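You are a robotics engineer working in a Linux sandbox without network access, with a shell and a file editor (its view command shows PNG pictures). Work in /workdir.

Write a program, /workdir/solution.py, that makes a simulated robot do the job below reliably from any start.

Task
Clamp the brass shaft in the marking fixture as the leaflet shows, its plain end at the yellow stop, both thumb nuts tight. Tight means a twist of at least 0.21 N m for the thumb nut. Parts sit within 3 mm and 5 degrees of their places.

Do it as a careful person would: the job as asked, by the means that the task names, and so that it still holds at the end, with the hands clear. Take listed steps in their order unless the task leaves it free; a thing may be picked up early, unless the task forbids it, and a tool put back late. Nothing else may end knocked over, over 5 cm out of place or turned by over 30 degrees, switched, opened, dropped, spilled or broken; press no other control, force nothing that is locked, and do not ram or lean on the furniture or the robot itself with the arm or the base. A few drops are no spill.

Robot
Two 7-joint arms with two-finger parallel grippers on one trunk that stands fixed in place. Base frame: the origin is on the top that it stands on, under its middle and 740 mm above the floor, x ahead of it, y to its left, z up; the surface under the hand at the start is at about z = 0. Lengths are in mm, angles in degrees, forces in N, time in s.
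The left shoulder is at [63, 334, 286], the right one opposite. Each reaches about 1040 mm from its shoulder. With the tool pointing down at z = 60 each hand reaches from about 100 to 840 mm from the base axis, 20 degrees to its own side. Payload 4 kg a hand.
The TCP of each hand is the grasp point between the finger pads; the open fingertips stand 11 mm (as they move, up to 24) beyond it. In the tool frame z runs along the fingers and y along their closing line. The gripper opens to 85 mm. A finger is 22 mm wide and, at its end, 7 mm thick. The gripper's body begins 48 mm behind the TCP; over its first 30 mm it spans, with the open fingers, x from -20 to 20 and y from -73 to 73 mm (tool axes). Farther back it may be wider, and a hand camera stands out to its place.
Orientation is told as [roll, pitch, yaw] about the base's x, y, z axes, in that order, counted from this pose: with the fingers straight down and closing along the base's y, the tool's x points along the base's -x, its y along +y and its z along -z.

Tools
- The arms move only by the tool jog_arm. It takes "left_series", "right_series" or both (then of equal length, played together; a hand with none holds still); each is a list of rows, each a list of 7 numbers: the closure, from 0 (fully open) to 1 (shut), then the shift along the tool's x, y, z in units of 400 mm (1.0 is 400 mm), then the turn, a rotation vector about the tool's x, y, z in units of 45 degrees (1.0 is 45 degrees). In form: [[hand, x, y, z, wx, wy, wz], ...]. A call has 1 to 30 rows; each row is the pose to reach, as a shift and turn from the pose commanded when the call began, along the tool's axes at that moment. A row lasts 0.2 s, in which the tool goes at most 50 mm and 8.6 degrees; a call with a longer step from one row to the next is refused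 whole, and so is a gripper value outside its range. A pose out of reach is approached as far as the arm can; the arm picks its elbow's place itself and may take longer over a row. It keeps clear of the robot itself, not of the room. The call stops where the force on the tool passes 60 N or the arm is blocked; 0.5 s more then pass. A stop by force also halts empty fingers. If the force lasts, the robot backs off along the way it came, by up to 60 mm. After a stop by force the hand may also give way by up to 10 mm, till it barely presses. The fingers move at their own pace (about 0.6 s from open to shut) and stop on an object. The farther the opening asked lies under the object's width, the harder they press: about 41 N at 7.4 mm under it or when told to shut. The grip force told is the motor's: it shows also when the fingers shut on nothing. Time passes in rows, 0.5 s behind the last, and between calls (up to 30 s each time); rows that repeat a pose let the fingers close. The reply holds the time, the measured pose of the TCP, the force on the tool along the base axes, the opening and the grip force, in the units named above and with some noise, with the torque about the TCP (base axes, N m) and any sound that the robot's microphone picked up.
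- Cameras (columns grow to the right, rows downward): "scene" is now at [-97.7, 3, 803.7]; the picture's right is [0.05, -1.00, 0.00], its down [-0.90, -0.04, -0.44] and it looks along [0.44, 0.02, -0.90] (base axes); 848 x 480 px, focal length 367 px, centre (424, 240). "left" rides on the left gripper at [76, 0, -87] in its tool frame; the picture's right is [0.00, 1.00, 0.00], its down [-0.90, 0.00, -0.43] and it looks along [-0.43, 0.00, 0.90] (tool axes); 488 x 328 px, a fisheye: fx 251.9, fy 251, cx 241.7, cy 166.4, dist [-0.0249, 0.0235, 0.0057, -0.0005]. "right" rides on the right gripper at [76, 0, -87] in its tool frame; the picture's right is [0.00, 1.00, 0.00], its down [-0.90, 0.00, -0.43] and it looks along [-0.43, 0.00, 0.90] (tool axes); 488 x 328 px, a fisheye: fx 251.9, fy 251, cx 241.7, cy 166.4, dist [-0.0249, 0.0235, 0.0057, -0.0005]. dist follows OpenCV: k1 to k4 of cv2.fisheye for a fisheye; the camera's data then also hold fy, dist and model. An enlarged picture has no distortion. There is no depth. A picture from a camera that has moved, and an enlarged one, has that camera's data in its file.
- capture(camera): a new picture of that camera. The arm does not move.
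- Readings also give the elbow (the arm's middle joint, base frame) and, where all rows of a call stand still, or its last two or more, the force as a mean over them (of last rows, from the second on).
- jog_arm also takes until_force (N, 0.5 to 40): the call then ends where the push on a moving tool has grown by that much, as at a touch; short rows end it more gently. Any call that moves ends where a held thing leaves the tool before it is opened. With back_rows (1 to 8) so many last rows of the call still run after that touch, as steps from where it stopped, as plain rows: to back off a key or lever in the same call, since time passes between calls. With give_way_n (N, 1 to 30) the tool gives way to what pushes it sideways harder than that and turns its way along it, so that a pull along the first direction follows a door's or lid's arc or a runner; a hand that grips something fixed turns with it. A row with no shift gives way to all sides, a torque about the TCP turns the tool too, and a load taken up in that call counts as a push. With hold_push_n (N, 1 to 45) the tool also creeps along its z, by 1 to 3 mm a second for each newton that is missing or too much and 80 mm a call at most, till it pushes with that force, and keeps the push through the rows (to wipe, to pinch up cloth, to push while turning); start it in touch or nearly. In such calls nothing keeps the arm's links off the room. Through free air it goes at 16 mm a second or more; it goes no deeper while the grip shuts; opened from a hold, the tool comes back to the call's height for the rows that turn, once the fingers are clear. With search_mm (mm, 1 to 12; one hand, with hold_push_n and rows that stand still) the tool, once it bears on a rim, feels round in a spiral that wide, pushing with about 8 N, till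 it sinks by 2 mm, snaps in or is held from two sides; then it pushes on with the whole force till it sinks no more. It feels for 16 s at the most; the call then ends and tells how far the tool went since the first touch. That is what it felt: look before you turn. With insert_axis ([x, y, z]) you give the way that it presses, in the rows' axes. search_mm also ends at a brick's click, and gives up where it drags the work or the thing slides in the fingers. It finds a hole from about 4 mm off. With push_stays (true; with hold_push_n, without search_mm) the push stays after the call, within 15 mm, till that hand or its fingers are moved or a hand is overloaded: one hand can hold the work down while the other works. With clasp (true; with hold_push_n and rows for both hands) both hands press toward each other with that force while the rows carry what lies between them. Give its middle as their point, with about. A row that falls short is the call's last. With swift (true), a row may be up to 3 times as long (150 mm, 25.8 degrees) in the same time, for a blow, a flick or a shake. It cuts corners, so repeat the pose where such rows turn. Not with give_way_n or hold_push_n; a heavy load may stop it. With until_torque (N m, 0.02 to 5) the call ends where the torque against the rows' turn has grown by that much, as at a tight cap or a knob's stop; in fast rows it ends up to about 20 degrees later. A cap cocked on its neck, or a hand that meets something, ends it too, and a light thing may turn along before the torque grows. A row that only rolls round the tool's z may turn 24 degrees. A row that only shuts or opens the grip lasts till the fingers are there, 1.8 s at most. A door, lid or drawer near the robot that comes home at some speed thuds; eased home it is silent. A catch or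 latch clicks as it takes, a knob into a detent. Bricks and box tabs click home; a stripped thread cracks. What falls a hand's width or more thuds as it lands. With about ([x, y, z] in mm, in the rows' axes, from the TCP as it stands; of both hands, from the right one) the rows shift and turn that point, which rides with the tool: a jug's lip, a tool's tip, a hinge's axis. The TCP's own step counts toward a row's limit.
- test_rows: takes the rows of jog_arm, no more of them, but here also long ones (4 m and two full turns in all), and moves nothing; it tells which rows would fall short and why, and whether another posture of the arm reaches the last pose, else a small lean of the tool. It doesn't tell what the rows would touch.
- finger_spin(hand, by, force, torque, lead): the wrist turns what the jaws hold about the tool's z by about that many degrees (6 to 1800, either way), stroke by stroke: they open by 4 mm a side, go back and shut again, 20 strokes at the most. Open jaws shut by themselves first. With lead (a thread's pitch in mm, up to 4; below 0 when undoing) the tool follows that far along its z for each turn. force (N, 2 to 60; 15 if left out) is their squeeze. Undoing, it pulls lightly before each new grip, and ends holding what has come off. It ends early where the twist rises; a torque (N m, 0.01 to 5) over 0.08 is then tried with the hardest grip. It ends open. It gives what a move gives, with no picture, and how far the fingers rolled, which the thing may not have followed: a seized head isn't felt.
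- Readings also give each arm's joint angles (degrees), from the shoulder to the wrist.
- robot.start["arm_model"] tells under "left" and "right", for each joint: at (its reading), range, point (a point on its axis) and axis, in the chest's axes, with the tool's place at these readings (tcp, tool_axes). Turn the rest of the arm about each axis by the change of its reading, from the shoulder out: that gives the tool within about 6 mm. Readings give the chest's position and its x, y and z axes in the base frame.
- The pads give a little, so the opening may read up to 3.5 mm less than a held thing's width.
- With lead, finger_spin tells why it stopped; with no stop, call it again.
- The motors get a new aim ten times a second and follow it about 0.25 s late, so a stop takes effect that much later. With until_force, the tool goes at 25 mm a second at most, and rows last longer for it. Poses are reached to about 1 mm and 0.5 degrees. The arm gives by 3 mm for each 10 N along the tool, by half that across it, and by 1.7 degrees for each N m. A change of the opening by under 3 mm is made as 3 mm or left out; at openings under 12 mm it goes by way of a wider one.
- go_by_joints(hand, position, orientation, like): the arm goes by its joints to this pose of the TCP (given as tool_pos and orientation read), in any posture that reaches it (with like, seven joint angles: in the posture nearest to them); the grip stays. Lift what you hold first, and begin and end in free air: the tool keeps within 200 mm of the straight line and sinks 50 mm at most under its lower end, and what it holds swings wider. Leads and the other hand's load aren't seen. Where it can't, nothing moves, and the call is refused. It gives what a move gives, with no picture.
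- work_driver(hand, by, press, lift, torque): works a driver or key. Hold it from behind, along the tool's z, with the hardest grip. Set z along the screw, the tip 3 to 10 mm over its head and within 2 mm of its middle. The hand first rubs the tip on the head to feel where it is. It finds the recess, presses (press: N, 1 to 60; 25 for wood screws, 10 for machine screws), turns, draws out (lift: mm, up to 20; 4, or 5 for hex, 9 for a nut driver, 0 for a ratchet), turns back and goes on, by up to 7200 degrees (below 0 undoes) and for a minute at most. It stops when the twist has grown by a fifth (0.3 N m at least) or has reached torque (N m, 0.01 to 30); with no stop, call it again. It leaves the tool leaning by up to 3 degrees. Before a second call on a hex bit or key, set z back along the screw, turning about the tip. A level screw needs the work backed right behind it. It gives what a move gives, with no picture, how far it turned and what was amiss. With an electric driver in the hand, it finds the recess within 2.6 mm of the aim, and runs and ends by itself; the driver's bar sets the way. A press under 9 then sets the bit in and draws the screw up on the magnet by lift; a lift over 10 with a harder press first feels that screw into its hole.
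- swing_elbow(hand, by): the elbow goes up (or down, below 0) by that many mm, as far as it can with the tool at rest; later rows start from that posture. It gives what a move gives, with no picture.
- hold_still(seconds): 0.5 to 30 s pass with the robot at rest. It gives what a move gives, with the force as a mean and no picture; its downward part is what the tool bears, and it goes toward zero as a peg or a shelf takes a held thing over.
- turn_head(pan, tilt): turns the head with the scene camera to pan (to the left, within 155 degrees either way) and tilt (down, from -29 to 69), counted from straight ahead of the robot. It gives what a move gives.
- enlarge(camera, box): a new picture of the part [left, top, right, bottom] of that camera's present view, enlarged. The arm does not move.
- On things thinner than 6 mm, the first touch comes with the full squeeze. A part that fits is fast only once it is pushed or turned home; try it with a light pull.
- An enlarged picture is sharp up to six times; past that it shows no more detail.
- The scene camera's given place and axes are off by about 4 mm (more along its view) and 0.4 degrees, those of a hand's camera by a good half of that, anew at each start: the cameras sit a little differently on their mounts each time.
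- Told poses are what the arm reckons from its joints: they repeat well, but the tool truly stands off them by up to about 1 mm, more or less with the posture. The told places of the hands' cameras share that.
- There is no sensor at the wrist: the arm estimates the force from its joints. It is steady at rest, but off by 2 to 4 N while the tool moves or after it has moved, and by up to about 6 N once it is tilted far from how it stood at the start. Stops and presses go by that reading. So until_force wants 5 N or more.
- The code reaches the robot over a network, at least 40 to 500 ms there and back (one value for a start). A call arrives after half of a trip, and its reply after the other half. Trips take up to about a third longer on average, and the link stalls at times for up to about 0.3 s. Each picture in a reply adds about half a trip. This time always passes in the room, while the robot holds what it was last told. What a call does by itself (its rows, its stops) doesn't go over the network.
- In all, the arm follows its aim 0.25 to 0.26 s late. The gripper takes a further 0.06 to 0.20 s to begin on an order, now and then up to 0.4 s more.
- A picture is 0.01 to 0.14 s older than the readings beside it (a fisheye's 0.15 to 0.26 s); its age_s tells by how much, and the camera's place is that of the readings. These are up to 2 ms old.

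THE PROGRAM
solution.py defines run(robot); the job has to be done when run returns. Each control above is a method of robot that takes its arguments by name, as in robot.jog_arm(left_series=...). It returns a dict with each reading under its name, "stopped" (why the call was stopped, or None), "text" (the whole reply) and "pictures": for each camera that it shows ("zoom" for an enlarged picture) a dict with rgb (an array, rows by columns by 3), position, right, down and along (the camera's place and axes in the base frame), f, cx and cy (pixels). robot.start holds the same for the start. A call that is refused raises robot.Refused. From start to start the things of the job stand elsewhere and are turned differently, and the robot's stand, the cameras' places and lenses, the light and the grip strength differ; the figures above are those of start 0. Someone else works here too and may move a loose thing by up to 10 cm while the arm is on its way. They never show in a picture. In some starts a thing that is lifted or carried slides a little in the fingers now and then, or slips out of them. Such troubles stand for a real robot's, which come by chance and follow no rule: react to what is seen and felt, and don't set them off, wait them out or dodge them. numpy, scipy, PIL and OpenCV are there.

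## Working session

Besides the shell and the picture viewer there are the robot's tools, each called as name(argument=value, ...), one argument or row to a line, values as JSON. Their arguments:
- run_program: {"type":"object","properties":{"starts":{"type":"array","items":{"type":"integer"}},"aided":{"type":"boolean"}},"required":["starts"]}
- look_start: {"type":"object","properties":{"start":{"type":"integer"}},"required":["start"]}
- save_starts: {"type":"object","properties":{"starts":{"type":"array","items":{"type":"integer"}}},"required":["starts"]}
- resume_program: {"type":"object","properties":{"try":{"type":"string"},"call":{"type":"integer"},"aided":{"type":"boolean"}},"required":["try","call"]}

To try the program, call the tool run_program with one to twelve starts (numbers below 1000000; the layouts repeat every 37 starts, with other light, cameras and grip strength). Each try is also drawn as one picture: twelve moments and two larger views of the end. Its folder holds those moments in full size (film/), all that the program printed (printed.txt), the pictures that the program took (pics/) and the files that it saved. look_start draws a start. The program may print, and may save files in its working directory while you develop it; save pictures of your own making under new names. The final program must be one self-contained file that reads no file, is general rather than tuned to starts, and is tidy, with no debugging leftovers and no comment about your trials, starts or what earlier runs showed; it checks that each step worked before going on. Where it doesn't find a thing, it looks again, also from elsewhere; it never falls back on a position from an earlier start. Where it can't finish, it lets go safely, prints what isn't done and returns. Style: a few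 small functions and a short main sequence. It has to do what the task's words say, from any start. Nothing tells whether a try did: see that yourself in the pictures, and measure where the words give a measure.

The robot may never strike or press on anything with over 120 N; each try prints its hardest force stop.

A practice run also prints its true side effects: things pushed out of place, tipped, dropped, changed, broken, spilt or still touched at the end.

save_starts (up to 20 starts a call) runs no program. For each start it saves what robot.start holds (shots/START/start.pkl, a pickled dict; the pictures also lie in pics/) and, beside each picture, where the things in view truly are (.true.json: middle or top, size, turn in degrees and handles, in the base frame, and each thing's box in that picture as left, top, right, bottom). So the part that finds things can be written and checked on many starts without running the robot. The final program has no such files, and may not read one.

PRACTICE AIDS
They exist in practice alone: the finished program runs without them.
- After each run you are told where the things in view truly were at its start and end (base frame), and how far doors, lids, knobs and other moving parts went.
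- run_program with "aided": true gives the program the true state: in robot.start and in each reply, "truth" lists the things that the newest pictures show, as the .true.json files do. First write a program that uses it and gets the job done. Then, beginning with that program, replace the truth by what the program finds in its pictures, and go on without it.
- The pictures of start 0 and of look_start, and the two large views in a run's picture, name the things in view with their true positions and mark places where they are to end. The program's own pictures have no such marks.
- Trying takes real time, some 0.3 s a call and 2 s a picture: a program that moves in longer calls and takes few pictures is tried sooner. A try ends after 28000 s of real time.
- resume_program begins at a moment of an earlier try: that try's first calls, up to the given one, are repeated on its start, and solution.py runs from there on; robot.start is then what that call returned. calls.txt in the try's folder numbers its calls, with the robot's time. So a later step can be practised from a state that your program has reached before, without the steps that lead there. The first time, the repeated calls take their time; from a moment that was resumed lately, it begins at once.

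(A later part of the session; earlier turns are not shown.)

View /workdir/runs/040_start101/film.png

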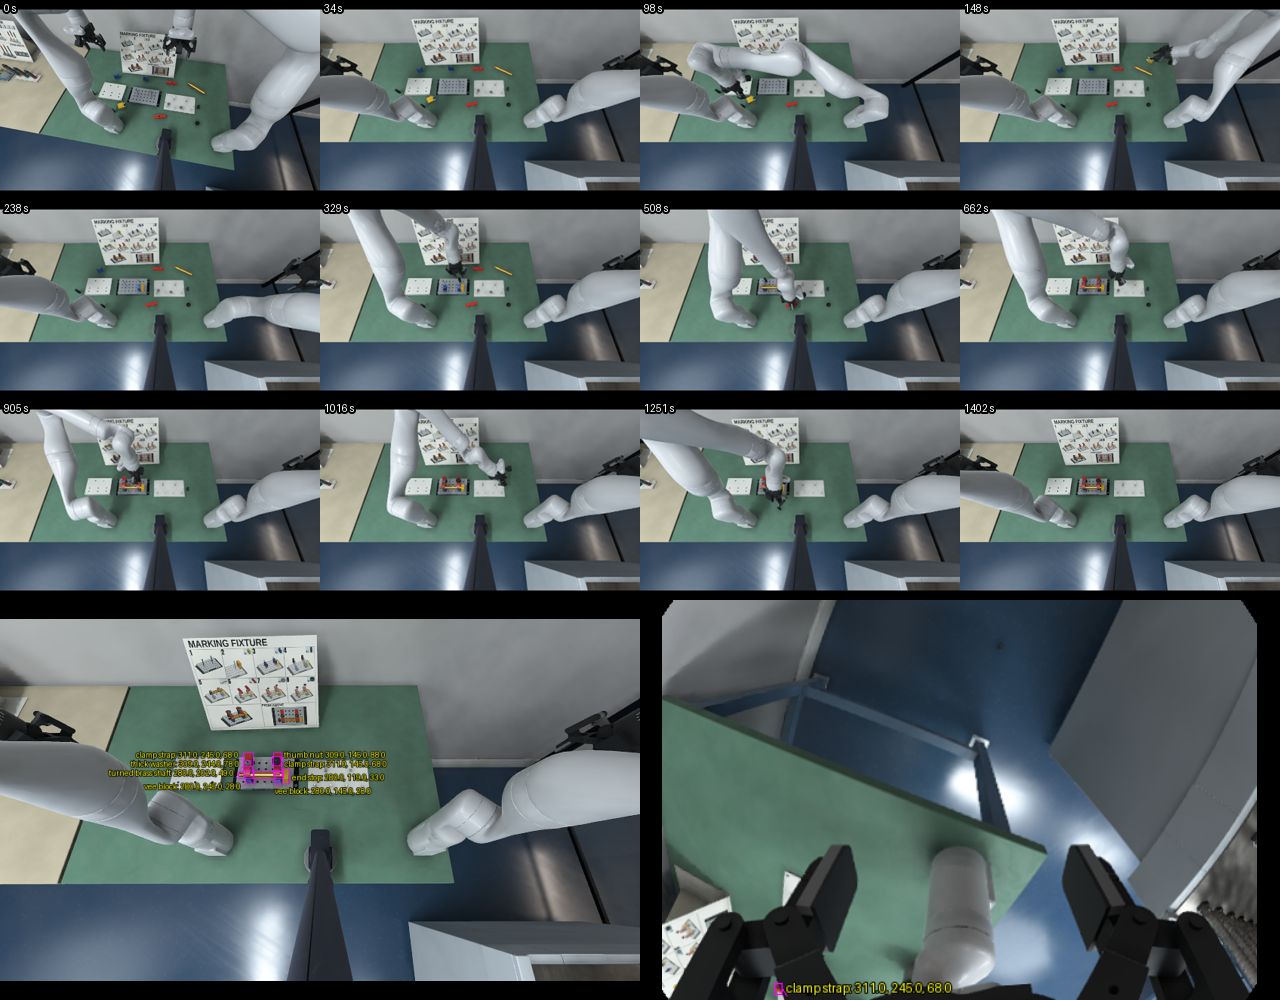

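View /workdir/runs/040_start505/film.png

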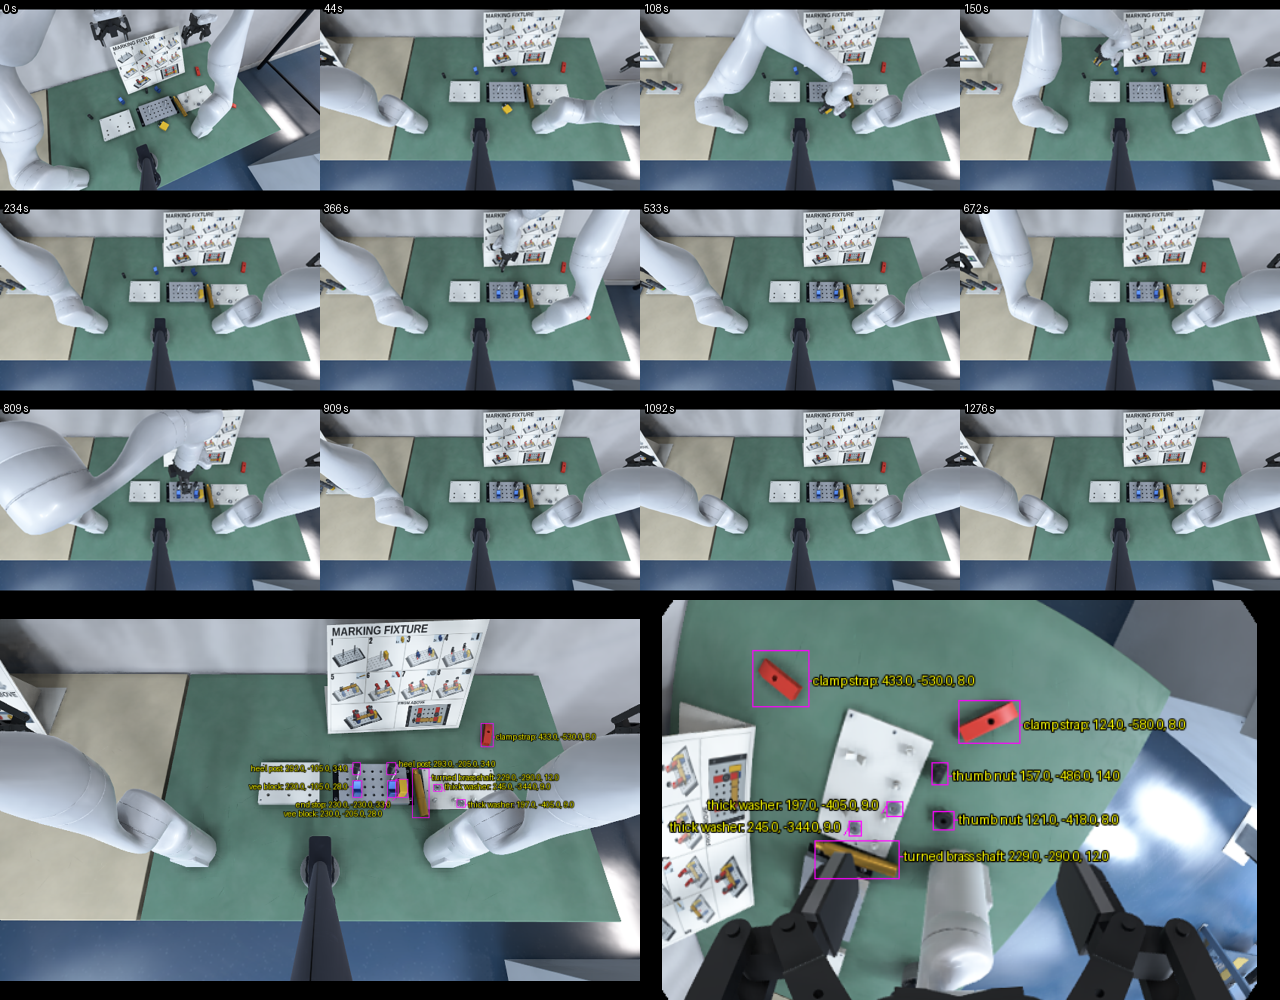

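```bash
cd /workdir; R=runs/040_start101; awk '$2>905 && $2<1075' $R/calls.txt | awk '{printf "%s:%s:%s ", $1,int($2),substr($4,1,4)} END{print ""}' | fold -w 200; ls $R/pics | grep png | awk -F_ '$1>545 && $1<700' | tr '\n' ' '; awk '$4=="enlarge"||$4=="capture"' $R/calls.txt | wc -l;  awk '$4=="enlarge"||$4=="capture"' $R/calls.txt | tail -3
```

```text
531:906:jog_ 532:907:jog_ 533:908:hold 534:909:enla 535:912:jog_ 536:912:test 537:918:jog_ 538:923:jog_ 539:924:swin 540:930:go_b 541:931:jog_ 542:931:test 543:932:test 544:935:jog_ 545:936:hold 546:9
36:enla 547:937:test 548:937:test 549:939:jog_ 550:940:hold 551:940:enla 552:942:jog_ 553:943:jog_ 554:944:jog_ 555:945:jog_ 556:947:jog_ 557:948:jog_ 558:950:jog_ 559:951:jog_ 560:952:hold 561:952:en
la 562:953:test 563:956:jog_ 564:957:hold 565:958:hold 566:958:test 567:960:jog_ 568:960:test 569:963:jog_ 570:965:jog_ 571:965:capt 572:965:enla 573:965:enla 574:965:enla 575:965:enla 576:965:enla 57
7:965:enla 578:969:hold 579:969:enla 580:971:hold 581:971:enla 582:972:test 583:977:jog_ 584:978:hold 585:978:enla 586:981:jog_ 587:981:test 588:986:jog_ 589:986:test 590:986:test 591:993:jog_ 592:997
:swin 593:998:hold 594:998:enla 595:1000:jog_ 596:1001:test 597:1001:test 598:1004:jog_ 599:1005:swin 600:1006:hold 601:1007:enla 602:1008:test 603:1008:test 604:1012:jog_ 605:1013:hold 606:1013:enla 
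607:1015:jog_ 608:1016:jog_ 609:1017:jog_ 610:1018:jog_ 611:1020:jog_ 612:1021:jog_ 613:1023:jog_ 614:1024:jog_ 615:1025:hold 616:1025:enla 617:1026:test 618:1030:jog_ 619:1031:hold 620:1031:enla 621:
1033:jog_ 622:1036:jog_ 623:1037:jog_ 624:1038:jog_ 625:1039:hold 626:1040:enla 627:1041:test 628:1041:test 629:1043:jog_ 630:1044:hold 631:1044:enla 632:1046:test 633:1047:jog_ 634:1048:hold 635:1048
:enla 636:1052:jog_ 637:1053:jog_ 638:1055:jog_ 639:1056:jog_ 640:1057:hold 641:1057:enla 642:1058:test 643:1060:jog_ 644:1061:hold 645:1061:enla 646:1062:jog_ 647:1065:jog_ 648:1066:jog_ 649:1068:jog
_ 650:1069:hold 651:1069:enla 652:1070:test 653:1071:jog_ 654:1072:hold 655:1072:enla 656:1074:test 
547_zoom.png 557_zoom.png 561_zoom.png 564_zoom.png 581_zoom.png 593_zoom.png 598_zoom.png 609_zoom.png 619_scene.png 620_zoom.png 621_zoom.png 622_zoom.png 623_zoom.png 624_zoom.png 625_zoom.png 627_zoom.png 629_zoom.png 633_zoom.png 642_zoom.png 649_zoom.png 654_zoom.png 665_zoom.png 669_zoom.png 675_zoom.png 680_zoom.png 684_zoom.png 690_zoom.png 694_zoom.png 193
918 1370.1 s enlarge
922 1373.9 s enlarge
932 1386.0 s enlarge
```

```bash
cd /workdir; ls; ls runs | tail -12; wc -l src/*; cat runs/040_start101/printed.txt
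```

```text
__pycache__
dev
old
pics
runs
shots
solution.py
src
start0
039_start31
039_start32
039_start33
039_start34
039_start35
039_start36
040_start101
040_start202
040_start303
040_start404
040_start505
040_start606
   80 src/a_geom.py
  109 src/b_shape.py
  224 src/c_view.py
  245 src/d_things.py
   68 src/e_hand.py
  221 src/f_arm.py
  195 src/g_bench.py
  237 src/h_plan.py
  147 src/i_look.py
  180 src/j_work.py
   33 src/z_main.py
 1739 total
Trying again: the right arm did not arrive (stopped in row 4 (right hand): the held thing left the tool; the commanded pose is now the measured one).
Trying again: the right arm did not arrive (stopped in row 12 (right hand): the held thing left the tool; the commanded pose is now the measured one).
Trying again: the left arm did not arrive (stopped in row 1 (left hand): the held thing left the tool; the commanded pose is now the measured one).
Stopped, as the thumb nut could not be put in its place. Not fitted: thumb nut.
```

```bash
cd /workdir; cat src/h_plan.py
```

```text
# ---------------------------------------------------------------- planning a move

Grip = collections.namedtuple("Grip", "width T shifts costs")       # hand poses of one attitude, in the part's frame
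Move = collections.namedtuple("Move", "cost arm part width start grasp goal seat")
TOO_HARD = 11.5     # a cost
HIGH, LOW = 110, 45         # heights over a grip from which the part is looked at


@functools.cache
def grips(kind):
    """All ways to take a part of this kind; they cost less the more the pads cover and the nearer to its middle."""
    found = []
    for axis, width, low, high in kind.faces:
        patch = np.array(list(itertools.product(*(steps(a, b, dist(low, high) / 16) for a, b in zip(low, high)))))
        centre, fine = patch.mean(axis=0), dist(low, high) / 10
        ample = 5 if kind.alike or kind is WASHER else 8.5      # a round side must lie deep between the pads, or it rolls out
        for side, a in itertools.product((1, -1) if kind.alike else (1,), np.arange(0, 360, 7.5)):
            T = frame(centre, side * axis, apply(pose(turn=axis * a), X if axis is Z else -Z))
            x, _, z = apply(inv(T), patch).T
            across = np.arange(0, x.max() + 8, 1 if kind is VEE and axis is X else 3)
            depths = np.arange(z.min() + 2, z.max() + 9, min(fine, 3))
            dx, dz = (g.reshape(-1, 1) for g in np.meshgrid(np.r_[across, -across[1:]], depths))
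            inset = np.minimum(11 - np.abs(x - dx), np.minimum(dz - z, z - dz + 37.5))
            cover = np.clip(inset / ample, 0, 1)
            good = inset.max(axis=1) > ample / 2
            off = dist(cover[good] @ patch / cover[good].sum(axis=1, keepdims=True), centre)
            shifts = dx[good] * T[:3, 0] + (dz[good] - fingertip(width)) * T[:3, 2]
            costs = off / 20 + np.abs(dx[good, 0]) / 30 - 0.8 * np.log(cover[good].sum(axis=1) / min(len(patch), 120))
            found.append(Grip(width, T, shifts, costs))
    return found


def square(kind):
    """The grips that have the hand's axis on the part's own, so that a roll of the wrist spins it."""
    grip = next(grip for grip in grips(kind) if grip.T[2, 2] < -0.999)
    centred = dist(grip.shifts[:, :2], 0) < 0.1
    return [grip._replace(shifts=grip.shifts[centred], costs=grip.costs[centred])]


class Planner:
    """Chooses the arm, the grip and the place for the next move; shunned lists arms, poses where they failed, and weights."""

    def __init__(self, bench, arms):
        self.bench, self.arms, self.shunned = bench, arms, []

    def room(self, but=()):
        walls = [(TABLE, self.bench.plate), (WALL, pose(X * self.bench.mat[:, 0].max()))]
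        return Room(walls + [(STAND, pose(arm.foot)) for arm in self.arms] + self.bench.things(but))

    def ease(self, arm, tools, margin=1.0):
        """For each tool pose, a cost that grows as it leans or nears the arm's limits, and the arm's angles there."""
        lean = np.degrees(np.arccos(np.clip(-tools[..., 2, 2], -1, 1)))
        cant = np.degrees(np.arcsin(np.clip(np.abs(tools[..., 2, 1]), 0, 1)))
        cost, q, fair = np.full(lean.shape, np.inf), np.zeros((*lean.shape, 7)), (lean < 63) & (cant < 31)
        if fair.any():
            q[fair], spare = arm.posture(tools[fair])
            above = raised(tools[fair], HIGH)
            spare = np.minimum(spare, 2.5 * arm.spare(arm.toward(arm.toward(q[fair], above)[0], above)[0]))
            cost[fair] = np.where(spare > margin, 0.8 / np.clip(spare, 0.5, 4) + (q[fair][:, 6] / 220) ** 2, np.inf)
        for other, T, weight in self.shunned:
            there = (other is arm) * (dist(tools[..., :2, 3], T[:2, 3]) < 60)
            cost += weight * there * (1 + 4 * np.exp(-(turns(tools, T) / 30) ** 2))
        return cost + (lean / 42) ** 2 + (cant / 12) ** 2, q

    @staticmethod
    def forearm_clear(arm, q, room, margin):
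        balls = arm.limbs(q)[7:15]
        return room.gaps(balls[:, None, :3], balls[:, 3] + margin)[0] > 0

    def limbs_clear(self, arm, q, room):
        other = next(other for other in self.arms if other is not arm)
        return gap_between(arm.limbs(q), other.parked) > 15 and self.forearm_clear(arm, q, room, 12)

    @staticmethod
    def flights(arm, goal):
        """Paths to the goal, the plainest first, each with its height and the slice of it that is not straight up or down."""
        ends, tried = ((arm.T, arm.q), (goal, arm.posture(goal)[0])), set()
        a, b = (arm.polar(*end) for end in ends)
        upright = [arm.polar(frame(T[:3, 3], T[:3, 1], -Z), q) for T, q in ends]
        drawn_in = [[[r, c[1], 0, 0, 0, c[5]] for c in (a, b)] for r in (340, 270, 200)]
        for climb, vias, height in itertools.product((np.inf, 65, 20), [[], upright] + drawn_in, (0, 120, 160, 210, 270, 330)):
            tops = [np.r_[c[:2], max(c[2], height, min(a[2], b[2])), c[3:]] for c in (a, *vias, b)]
            tops[0][2] = min(tops[0][2], a[2] + climb)
            if np.array(tops).tobytes() not in tried:
                tried.add(np.array(tops).tobytes())
                legs = [arm.arc(*two) for two in itertools.pairwise([a, *tops, b])]
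                yield sum(legs, []), height, slice(len(legs[0]) - 1, 1 - len(legs[-1]) or None)

    def route(self, arm, goal, held):
        """A clear path to the goal: up, round the stand and straight down; at worst a high one that strains a joint."""
        room, (pieces, pads), strained = self.room([held.part] if held else ()), hand(arm.opening, arm.opening), []
        if held and held.arm is arm:
            load = apply(inv(held.grasp), held.part.kind.shape.pieces)
            pieces, pads = np.vstack([pieces, load]), np.r_[pads, np.zeros(len(load))]

        def margin(*tools):
            return min(10, *(dist(T[:2, 3], end[:2, 3]) / 6 - 1 for T in tools for end in (arm.T, goal)))
        for path, height, across in self.flights(arm, goal):
            if all(room.gaps(np.hstack([apply(A, pieces), apply(B, pieces)]) - 6 * Z, pads + margin(A, B))[0] > 0
                   for A, B in itertools.pairwise(path[across])):
                postures = arm.track(arm.q, path)
                if postures and all(self.forearm_clear(arm, q, room, 2) for q in postures[across]) and arm.can_follow(path):
                    return path
                if height > 200 and not postures:
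                    strained.append(path)
        for path in filter(arm.can_follow, strained):
            return path
        raise Blocked(f"the {arm.side} arm found no clear path")

    def viewpoints(self, arms, point, away):
        """Arms with clear poses, easy ones first and each unlike those before, whose cameras face the point from this far."""
        room, (pieces, pads) = self.room(), hand(85, 85)
        tools = np.array([pose(point, Z * a) @ pose(turn=Y * (180 + lean)) @ pose(-apply(CAMERA, Z * away))
                          for a in range(0, 360, 15) for lean in range(-45, 46, 15)])
        costs, q = map(np.array, zip(*(self.ease(arm, tools) for arm in arms)))
        while np.isfinite(costs).any():
            i, k = np.unravel_index(costs.argmin(), costs.shape)
            costs[i, k] = np.inf
            if room.gaps(apply(tools[k], pieces), pads + 15)[0] > 0 and self.limbs_clear(arms[i], q[i, k], room):
                yield arms[i], tools[k]
                costs += 4 * np.exp(-(turns(tools, tools[k]) / 70) ** 2)

    def opening(self, move, T):
        """How far the fingers may open round the part at this pose."""
        room = self.room([move.part])
        for opening in (move.width + 16, move.width + 10, move.width + 6):
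            pieces, pads = hand(move.width, opening)
            gaps = room.gaps(apply(T @ move.grasp, pieces), pads)[0]
            if gaps > 3:
                break
        return opening

    def holds(self, arm, room, grip, poses, ease, q, limit, margin):
        """For each of the grip's shifts, the least cost of holding the part at one of the poses, and that pose's number."""
        table = np.full((len(poses), len(grip.shifts)), np.inf)
        for i in np.argsort(ease)[:24]:
            if ease[i] < limit and self.limbs_clear(arm, q[i], room):
                pieces, pads = hand(grip.width, grip.width + 6)
                gaps = room.gaps(apply(poses[i] @ grip.T, pieces), pads, grip.shifts @ poses[i, :3, :3].T)
                table[i] = ease[i] + np.where(gaps > 2.6 * margin - 2, 2 / np.maximum(gaps, 0.6), np.inf)
        return table.min(axis=0), table.argmin(axis=0)

    def best(self, part, goals, extra, choice, arms, room, starts):
        """The cheapest move of the part from one of the starts (none if it is in the hand) to one of the goals, or None."""
        options, attitudes, margin = [], np.array([grip.T for grip in choice])[:, None], 1.0 if len(starts) else 0.5
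        for arm in arms:
            take, at_start = self.ease(arm, starts @ attitudes)
            take += np.minimum(turns(starts @ attitudes, arm.T) / 60, 0.4) + min(dist(part.middle[:2], arm.T[:2, 3]) / 80, 0.8)
            usable = np.flatnonzero(np.isfinite(take.min(axis=1)) if len(starts) else [True])
            put, at_goal = self.ease(arm, goals @ attitudes[usable], margin)
            put += np.minimum(turns(goals @ attitudes[usable], arm.T) / 30, 1.5) * (not len(starts))
            for i, ease, q in zip(usable, put + extra, at_goal):
                ends = [(goals, ease, q), (starts, take[i], at_start[i])][:1 + bool(len(starts))]
                options.append((choice[i].costs.min() + sum(end[1].min() for end in ends), arm, choice[i], ends))
        move, limit = None, TOO_HARD + min(9, 2.5 * sum(weight for *_, weight in self.shunned))
        for bound, arm, grip, ends in sorted(options, key=lambda option: option[0]):
            if bound < limit:
                costs, which = zip(*(self.holds(arm, room, grip, *end, end[1].min() + limit - bound, margin) for end in ends))
                total = grip.costs + sum(costs)
                if total.min() < limit:
                    k, limit = total.argmin(), total.min()
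                    move = Move(limit, arm, part, grip.width, ends[-1][0][which[-1][k]],
                                pose(grip.shifts[k]) @ grip.T, goals[which[0][k]], None)
        return move

    def to_seat(self, part, seat, but=(), held=None):
        """The best move of the part to the seat; held is the move by which it came into the hand, if it is there."""
        kind, goal = part.kind, self.bench.plate @ pose(part.kind.offset) @ seat
        if any(part.under(other, T) for other in self.bench.parts if other is not part and other not in but
               for T in [goal] + [part.T] * (held is None) if other.seat is None or T is not goal):
            return None
        move = self.best(part, kind.twins(goal), 0, *self.ways(part, held, square if kind is NUT else grips, but))
        return move and move._replace(seat=seat)

    def aside(self, part, held=None):
        """The best move of the part to a free spot on the mat, as nearly upright as can be."""
        kind = part.kind
        if held is None and self.bench.covered(part):
            return None
        rests = [(T, 0.07 * (kind.tilt(rest) - kind.tilt(part.T))) for rest in kind.rests for T in kind.twins(rest)[::12]]
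        options = [(pose(spot + Z * self.bench.ground(spot), Z * a) @ T, cost + far)
                   for spot, far in self.spots(part) for T, cost in rests for a in range(0, 360, 30)]
        if not options:
            return None
        goals, costs = map(np.array, zip(*options))
        lying = (np.abs(goals[:, 2, 2]) < 0.5) & (kind is not SHAFT)
        costs[lying] += self.righting(part, goals[lying])
        return self.best(part, goals, costs, *self.ways(part, held, grips))

    def righting(self, part, poses):
        """For each pose in which the part lies, how hard it then is to take with the hand leaning half way to its top."""
        room, (pieces, pads) = self.room([part]), hand(40, 56)
        tools = np.array([frame(apply(T, part.kind.shape.middle) + 30 * (Z + T[:3, 2]),
                                side * np.cross(Z, T[:3, 2]), -Z - 1.3 * T[:3, 2])
                          for T in poses for side in (1, -1)]).reshape(-1, 4, 4)
        costs = np.min([self.ease(arm, tools)[0] for arm in self.arms], axis=0)
        costs[[room.gaps(apply(T, pieces), pads)[0] < 5 for T in tools]] = np.inf
        return np.minimum(costs.reshape(-1, 2).min(axis=1, initial=9) - 2, 3)

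    def ways(self, part, held, choose, but=()):
        room = self.room([part, *but])
        if held is None:
            return choose(part.kind), self.arms, room, part.kind.twins(part.T)
        return [Grip(held.width, held.grasp, np.zeros((1, 3)), np.zeros(1))], [held.arm], room, np.zeros((0, 4, 4))

    def spots(self, part):
        """A few free places on the mat, with their costs, from which an arm can well take the part to the plate."""
        grid = np.array(list(itertools.product(range(100, 560, 20), range(-600, 600, 20), [0])))
        middle, room = self.bench.plate[:3, 3], Room(self.bench.things([part]))
        handy = np.any([(np.abs(dist(grid, arm.foot) - 465) < 175) & (abs(dist(middle, arm.foot) - 490) < 190)
                        for arm in self.arms], axis=0)
        grid = grid[handy & on_mat(self.bench.mat, grid, 60)]
        wide, narrow = (room.gaps(np.zeros((1, 1, 3)), part.kind.shape.size + margin, grid) > 0 for margin in (70, 30))
        costs = np.where(wide, 0, np.where(narrow, 0.7, np.inf)) + (dist(grid, middle) + dist(grid, part.T[:3, 3])) / 1000
        found = []
        while len(found) < 4 and np.isfinite(costs).any():
            found.append((grid[costs.argmin()], costs.min()))
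            costs[dist(grid, found[-1][0]) < 130] = np.inf
        return found

    def next_move(self, kind, seat):
        """The move that fills the seat, or else one that makes room or brings a part into a better position for it."""
        loose = self.bench.loose()
        parts, target = [part for part in loose if part.kind is kind], (self.bench.plate @ seat)[:3, 3]
        moves = [self.to_seat(part, seat) for part in parts]
        for part in [part for part in parts if not any(moves) and (part.score > SURE or self.shunned)]:
            def away(other):
                return min(dist(other.T[:3, 3], place) for place in (target, part.T[:3, 3])) - other.kind.shape.size
            near = sorted((other for other in self.bench.parts if other is not part and other in loose and away(other) < 90),
                          key=away)
            blocker = next((other for i, other in enumerate(near) if self.to_seat(part, seat, near[:i + 1])), None)
            moves.append(blocker and self.aside(blocker) or self.aside(part) or next(filter(None, map(self.aside, near)), None))
        if not any(moves):
            raise Trouble(f"no way was found to bring the {kind.name} to its place")
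        return min(filter(None, moves), key=lambda move: move.cost + 10 * max(0, SURE - move.part.score))
```

```bash
cd /workdir; cat src/j_work.py src/z_main.py
```

```text
# ---------------------------------------------------------------- taking and putting

TWISTS = 0.25, 0.3      # N m, both over the 0.21 asked for; the lesser is for a weak grip that slips on a nut that is down


class Fitter(Scout):
    """Takes the parts and puts them in their places."""

    def approach(self, kind, seat):
        """Plans and looks by turns, from ever closer, until the hand is just over the part; gives the move."""
        eyes, last = [], None
        for i in range(16):
            if kind in self.bench.lacking() and not (i and any(part.kind is kind for part in self.bench.loose())):
                self.survey(kind)
            if self.bench.filled(seat):
                return None
            move = self.planner.next_move(kind, seat)
            arm, part, tool = move.arm, move.part, move.start @ move.grasp
            if last and last[0] is not arm:         # or else the arms might take turns for ever
                self.planner.shunned.append((*last, 0.5))
            last = arm, tool
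            over = dist(arm.T[:2, 3], tool[:2, 3]) < 25 and part.eye in eyes[-2:]      # a stud may hide it in the last look
            if eyes and not over and stride(arm.T, raised(tool, HIGH)) < 0.3:
                part.score -= 0.1
                break
            arm.set_opening(self.planner.opening(move, move.start))
            if over and stride(arm.T, raised(tool, LOW)) < 0.3 + turns(arm.T, tool) / 7.5 < 1.6:
                return move
            with contextlib.suppress(Blocked):
                self.travel(arm, raised(tool, LOW if over else HIGH), tool)
                eyes.append(self.inspect(arm, part.middle, *((part.kind.shape.size + 20, [part.kind]) if over else (120, KINDS))))
        raise Trouble(f"the {kind.name} could not be made out")

    def take(self, move):
        arm, tool, name = move.arm, move.start @ move.grasp, move.part.kind.name
        thin = move.part.middle[2] - self.bench.ground(move.part.middle) < 6 and move.part.kind is WASHER
        arm.settle(raised(tool, LOW))
        arm.lower(tool[2, 3] + 6, 5)
        if arm.T[2, 3] < tool[2, 3] + 8:
            arm.lower(tool[2, 3] - 5 * thin)      # for a washer that lies flat, the tips must feel for the ground
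        if arm.T[2, 3] > tool[2, 3] + 3:
            raise Trouble(f"the fingers met something on their way to the {name}")
        if move.part.kind is NUT and dist(move.start[:2, 3], move.goal[:2, 3]) < 3 and move.seat is not None:
            return self.tighten(move)       # it is on its stud already
        arm.set_opening(move.width - 8)
        if not self.grips(move):
            arm.set_opening(self.planner.opening(move, move.start))
            raise Trouble(f"the fingers did not close squarely on the {name}")
        off = apply(inv(tool), arm.T[:3, 3]) * [1, 0, 1]        # along their closing line the fingers centre it
        self.held, self.origin = move._replace(grasp=move.grasp @ pose(off)), arm.T
        arm.lift(LOW)
        self.check_hold()

    @staticmethod
    def grips(move):
        return -4.5 < move.arm.width - move.width < 2

    def check_hold(self):
        """Measures how the part sits in the fingers, and the plate if it is below; then plans the rest of the move again."""
        move = self.held
        arm, part, kind = move.arm, move.part, move.part.kind
        part.T = arm.T @ inv(move.grasp)
        view = self.look(arm, part.middle - 12 * Z, kind.shape.size + 35)
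        view.things = view.robot + self.bench.fixed()
        kept, turned = (best_fit(view, kind.shape, part.T, [(0, -3, 3), (0, -1.5, 1.5), sinks, [0], tips, [0]],
                                 [2, 1, 3, 0.4, slack, 0.6], (2.5, 2, 1, 0.5), arm.T)
                        for sinks, tips, slack in (((0, -3, 3), [0], 0.15), ((0, 5), (0, -9, 9), 5)))
        lead = 0.25 if kind is STOP else 0.1        # the stop's plain faces tell little of its tilt
        part.T = turned if agreement(view, kind.shape, turned) > agreement(view, kind.shape, kept) + lead else kept
        if agreement(view, kind.shape, part.T) < 0.35 or not self.grips(move):
            raise Trouble(f"the {kind.name} is not in the fingers as it was taken")
        if dist(part.middle[:2], self.bench.plate[:2, 3]) < 100:
            self.bench.follow_plate(view)
        self.held = move = move._replace(grasp=inv(part.T) @ arm.T)
        if move.seat is not None:
            self.held = self.planner.to_seat(part, move.seat, held=move) or self.planner.aside(part, move)
        if not self.held:
            self.held = move
            raise Trouble(f"the {kind.name} has shifted too far in the fingers")

    def put(self):
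        """Brings the held part over its seat, looking as it nears, and lets it in; one that has no seat is set down."""
        for _ in range(7):
            move = self.held
            if move.seat is None:
                return self.set_down()
            arm, over = move.arm, raised(move.goal @ move.grasp, move.part.kind.entry + 4)
            if stride(arm.T, over) > 0.09 and (dist(arm.T[:3, 3], over[:3, 3]) > 3 or turns(arm.T, over) > 3):
                self.travel(arm, raised(over, 30 * (dist(arm.T[:2, 3], over[:2, 3]) > 10)))
            else:
                arm.settle(over)
                if self.insert(move):
                    return self.tighten(move) if move.part.kind is NUT else self.release(move)
                arm.go(line(arm.T, over, 10))
            self.check_hold()
        raise Trouble(f"the {move.part.kind.name} did not go down to its place")

    def insert(self, move):
        """Lowers the part into its seat; gives whether it got there."""
        arm, kind, height = move.arm, move.part.kind, (move.goal @ move.grasp)[2, 3]
        if kind is NUT:
            if arm.lower(height + 5) > 7:
                arm.feel()
            return arm.T[2, 3] - height < kind.entry - 2
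        if kind is SHAFT and arm.lower(height + 7) < 2:
            way = self.bench.plate[:3, :3] @ kind.offset
            if arm.touch(-2.2 * way, 1) < 1:
                return False
            arm.go([pose(0.8 * unit(way)) @ arm.T])
        if arm.lower(height - 2) > 6 and kind is not SHAFT:
            arm.feel()
        return arm.T[2, 3] - height < 4

    def tighten(self, move):
        """Runs the nut down its stud until it is tight; one that binds on the way is backed off and started again."""
        arm, height = move.arm, (move.goal @ move.grasp)[2, 3]
        left = arm.T[2, 3] - height
        for _ in range(12):
            stopped, rolled = arm.spin(min(900, max(300, round(left / PITCH * 360))), np.interp(left, (-3, -1), TWISTS).item())
            left = min(left - rolled / 360 * PITCH, arm.T[2, 3] - height)
            if "torque" in stopped and left < 3.5:
                move.part.seat = move.seat
                break
            if "torque" in stopped:
                arm.spin(-720, 1.0)
                left = arm.T[2, 3] - height
            elif "nothing" in stopped or left < -7:
                break
            elif arm.T[2, 3] > height + max(0, left) + 1:       # the fingers creep upward as they slip
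                arm.lower(height + max(0, left))
        self.release(move)

    def set_down(self):
        move = self.held
        tool = move.goal @ move.grasp
        self.travel(move.arm, raised(tool, 30))
        self.check_hold()
        move = self.held
        tool = move.goal @ move.grasp
        self.travel(move.arm, raised(tool, 15))
        move.arm.lower(tool[2, 3] - 3)
        self.release(move)

    def release(self, move):
        """Lets go and looks at the part."""
        arm, part = move.arm, move.part
        arm.set_opening(self.planner.opening(move, move.goal))
        self.held, part.T = None, move.goal if move.seat is None else self.bench.plate @ move.seat
        arm.lift(70)
        part.score = 0
        self.inspect(arm, part.middle, part.kind.shape.size + 35, [part.kind])

    def put_away(self, move):
        """Sets down a part that is held amiss: on a free spot, or where it was taken if it is long and still over that place."""
        arm = move.arm
        if move.part.kind.shape.size < 40 or dist(arm.T[:2, 3], self.origin[:2, 3]) > 10:
            arm.rise(150)
            aside = self.planner.aside(move.part, move)
            for tool in (aside.goal @ aside.grasp, self.origin) if aside else (self.origin,):
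                with contextlib.suppress(Trouble, self.robot.Refused):
                    self.travel(arm, raised(tool, LOW))
                    break
        arm.lower(10, 4)
        arm.set_opening(min(85, move.width + 16))
        arm.rise(arm.T[2, 3] + HIGH)

    def recover(self, afresh):
        """After a failed step: sets down what is held, lifts the hands clear and forgets that part, or all loose ones."""
        move = self.held
        for arm in self.arms:
            arm.rest()
            self.planner.shunned.append((arm, arm.T, 0.5))
            if move and move.arm is arm and arm.width > arm.opening + 2:
                self.put_away(move)
            arm.rise(150)
        forgotten = self.bench.loose() if afresh else [move.part] if move else []
        self.held, self.bench.parts = None, [part for part in self.bench.parts if part not in forgotten]


# ---------------------------------------------------------------- the job

def fill(fitter, kind, seat):
    """Fills one seat, with a somewhat different plan after each failure."""
    for attempt in range(14):
        try:
            move = fitter.approach(kind, seat)
            if move:
                fitter.take(move)
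            if fitter.held:
                fitter.put()
        except (Trouble, fitter.robot.Refused) as trouble:
            print(f"Trying again: {trouble}.")
            fitter.recover(afresh=attempt % 2 == 1)
        if fitter.bench.filled(seat):
            fitter.planner.shunned.clear()
            return
    raise Trouble(f"the {kind.name} could not be put in its place")


def run(robot):
    fitter, to_do = Fitter(robot), [(kind, seat) for kind in KINDS for seat in kind.seats]
    try:
        fitter.get_ready()
        while to_do:
            fill(fitter, *to_do[0])
            to_do.pop(0)
        print("The shaft is clamped and both thumb nuts are tight.")
    except (Trouble, robot.Refused) as trouble:
        print(f"Stopped, as {trouble}. Not fitted: {', '.join(kind.name for kind, _ in to_do)}.")
    for arm in fitter.arms if fitter.planner else ():
        with contextlib.suppress(Trouble, robot.Refused):
            fitter.park(arm)
```

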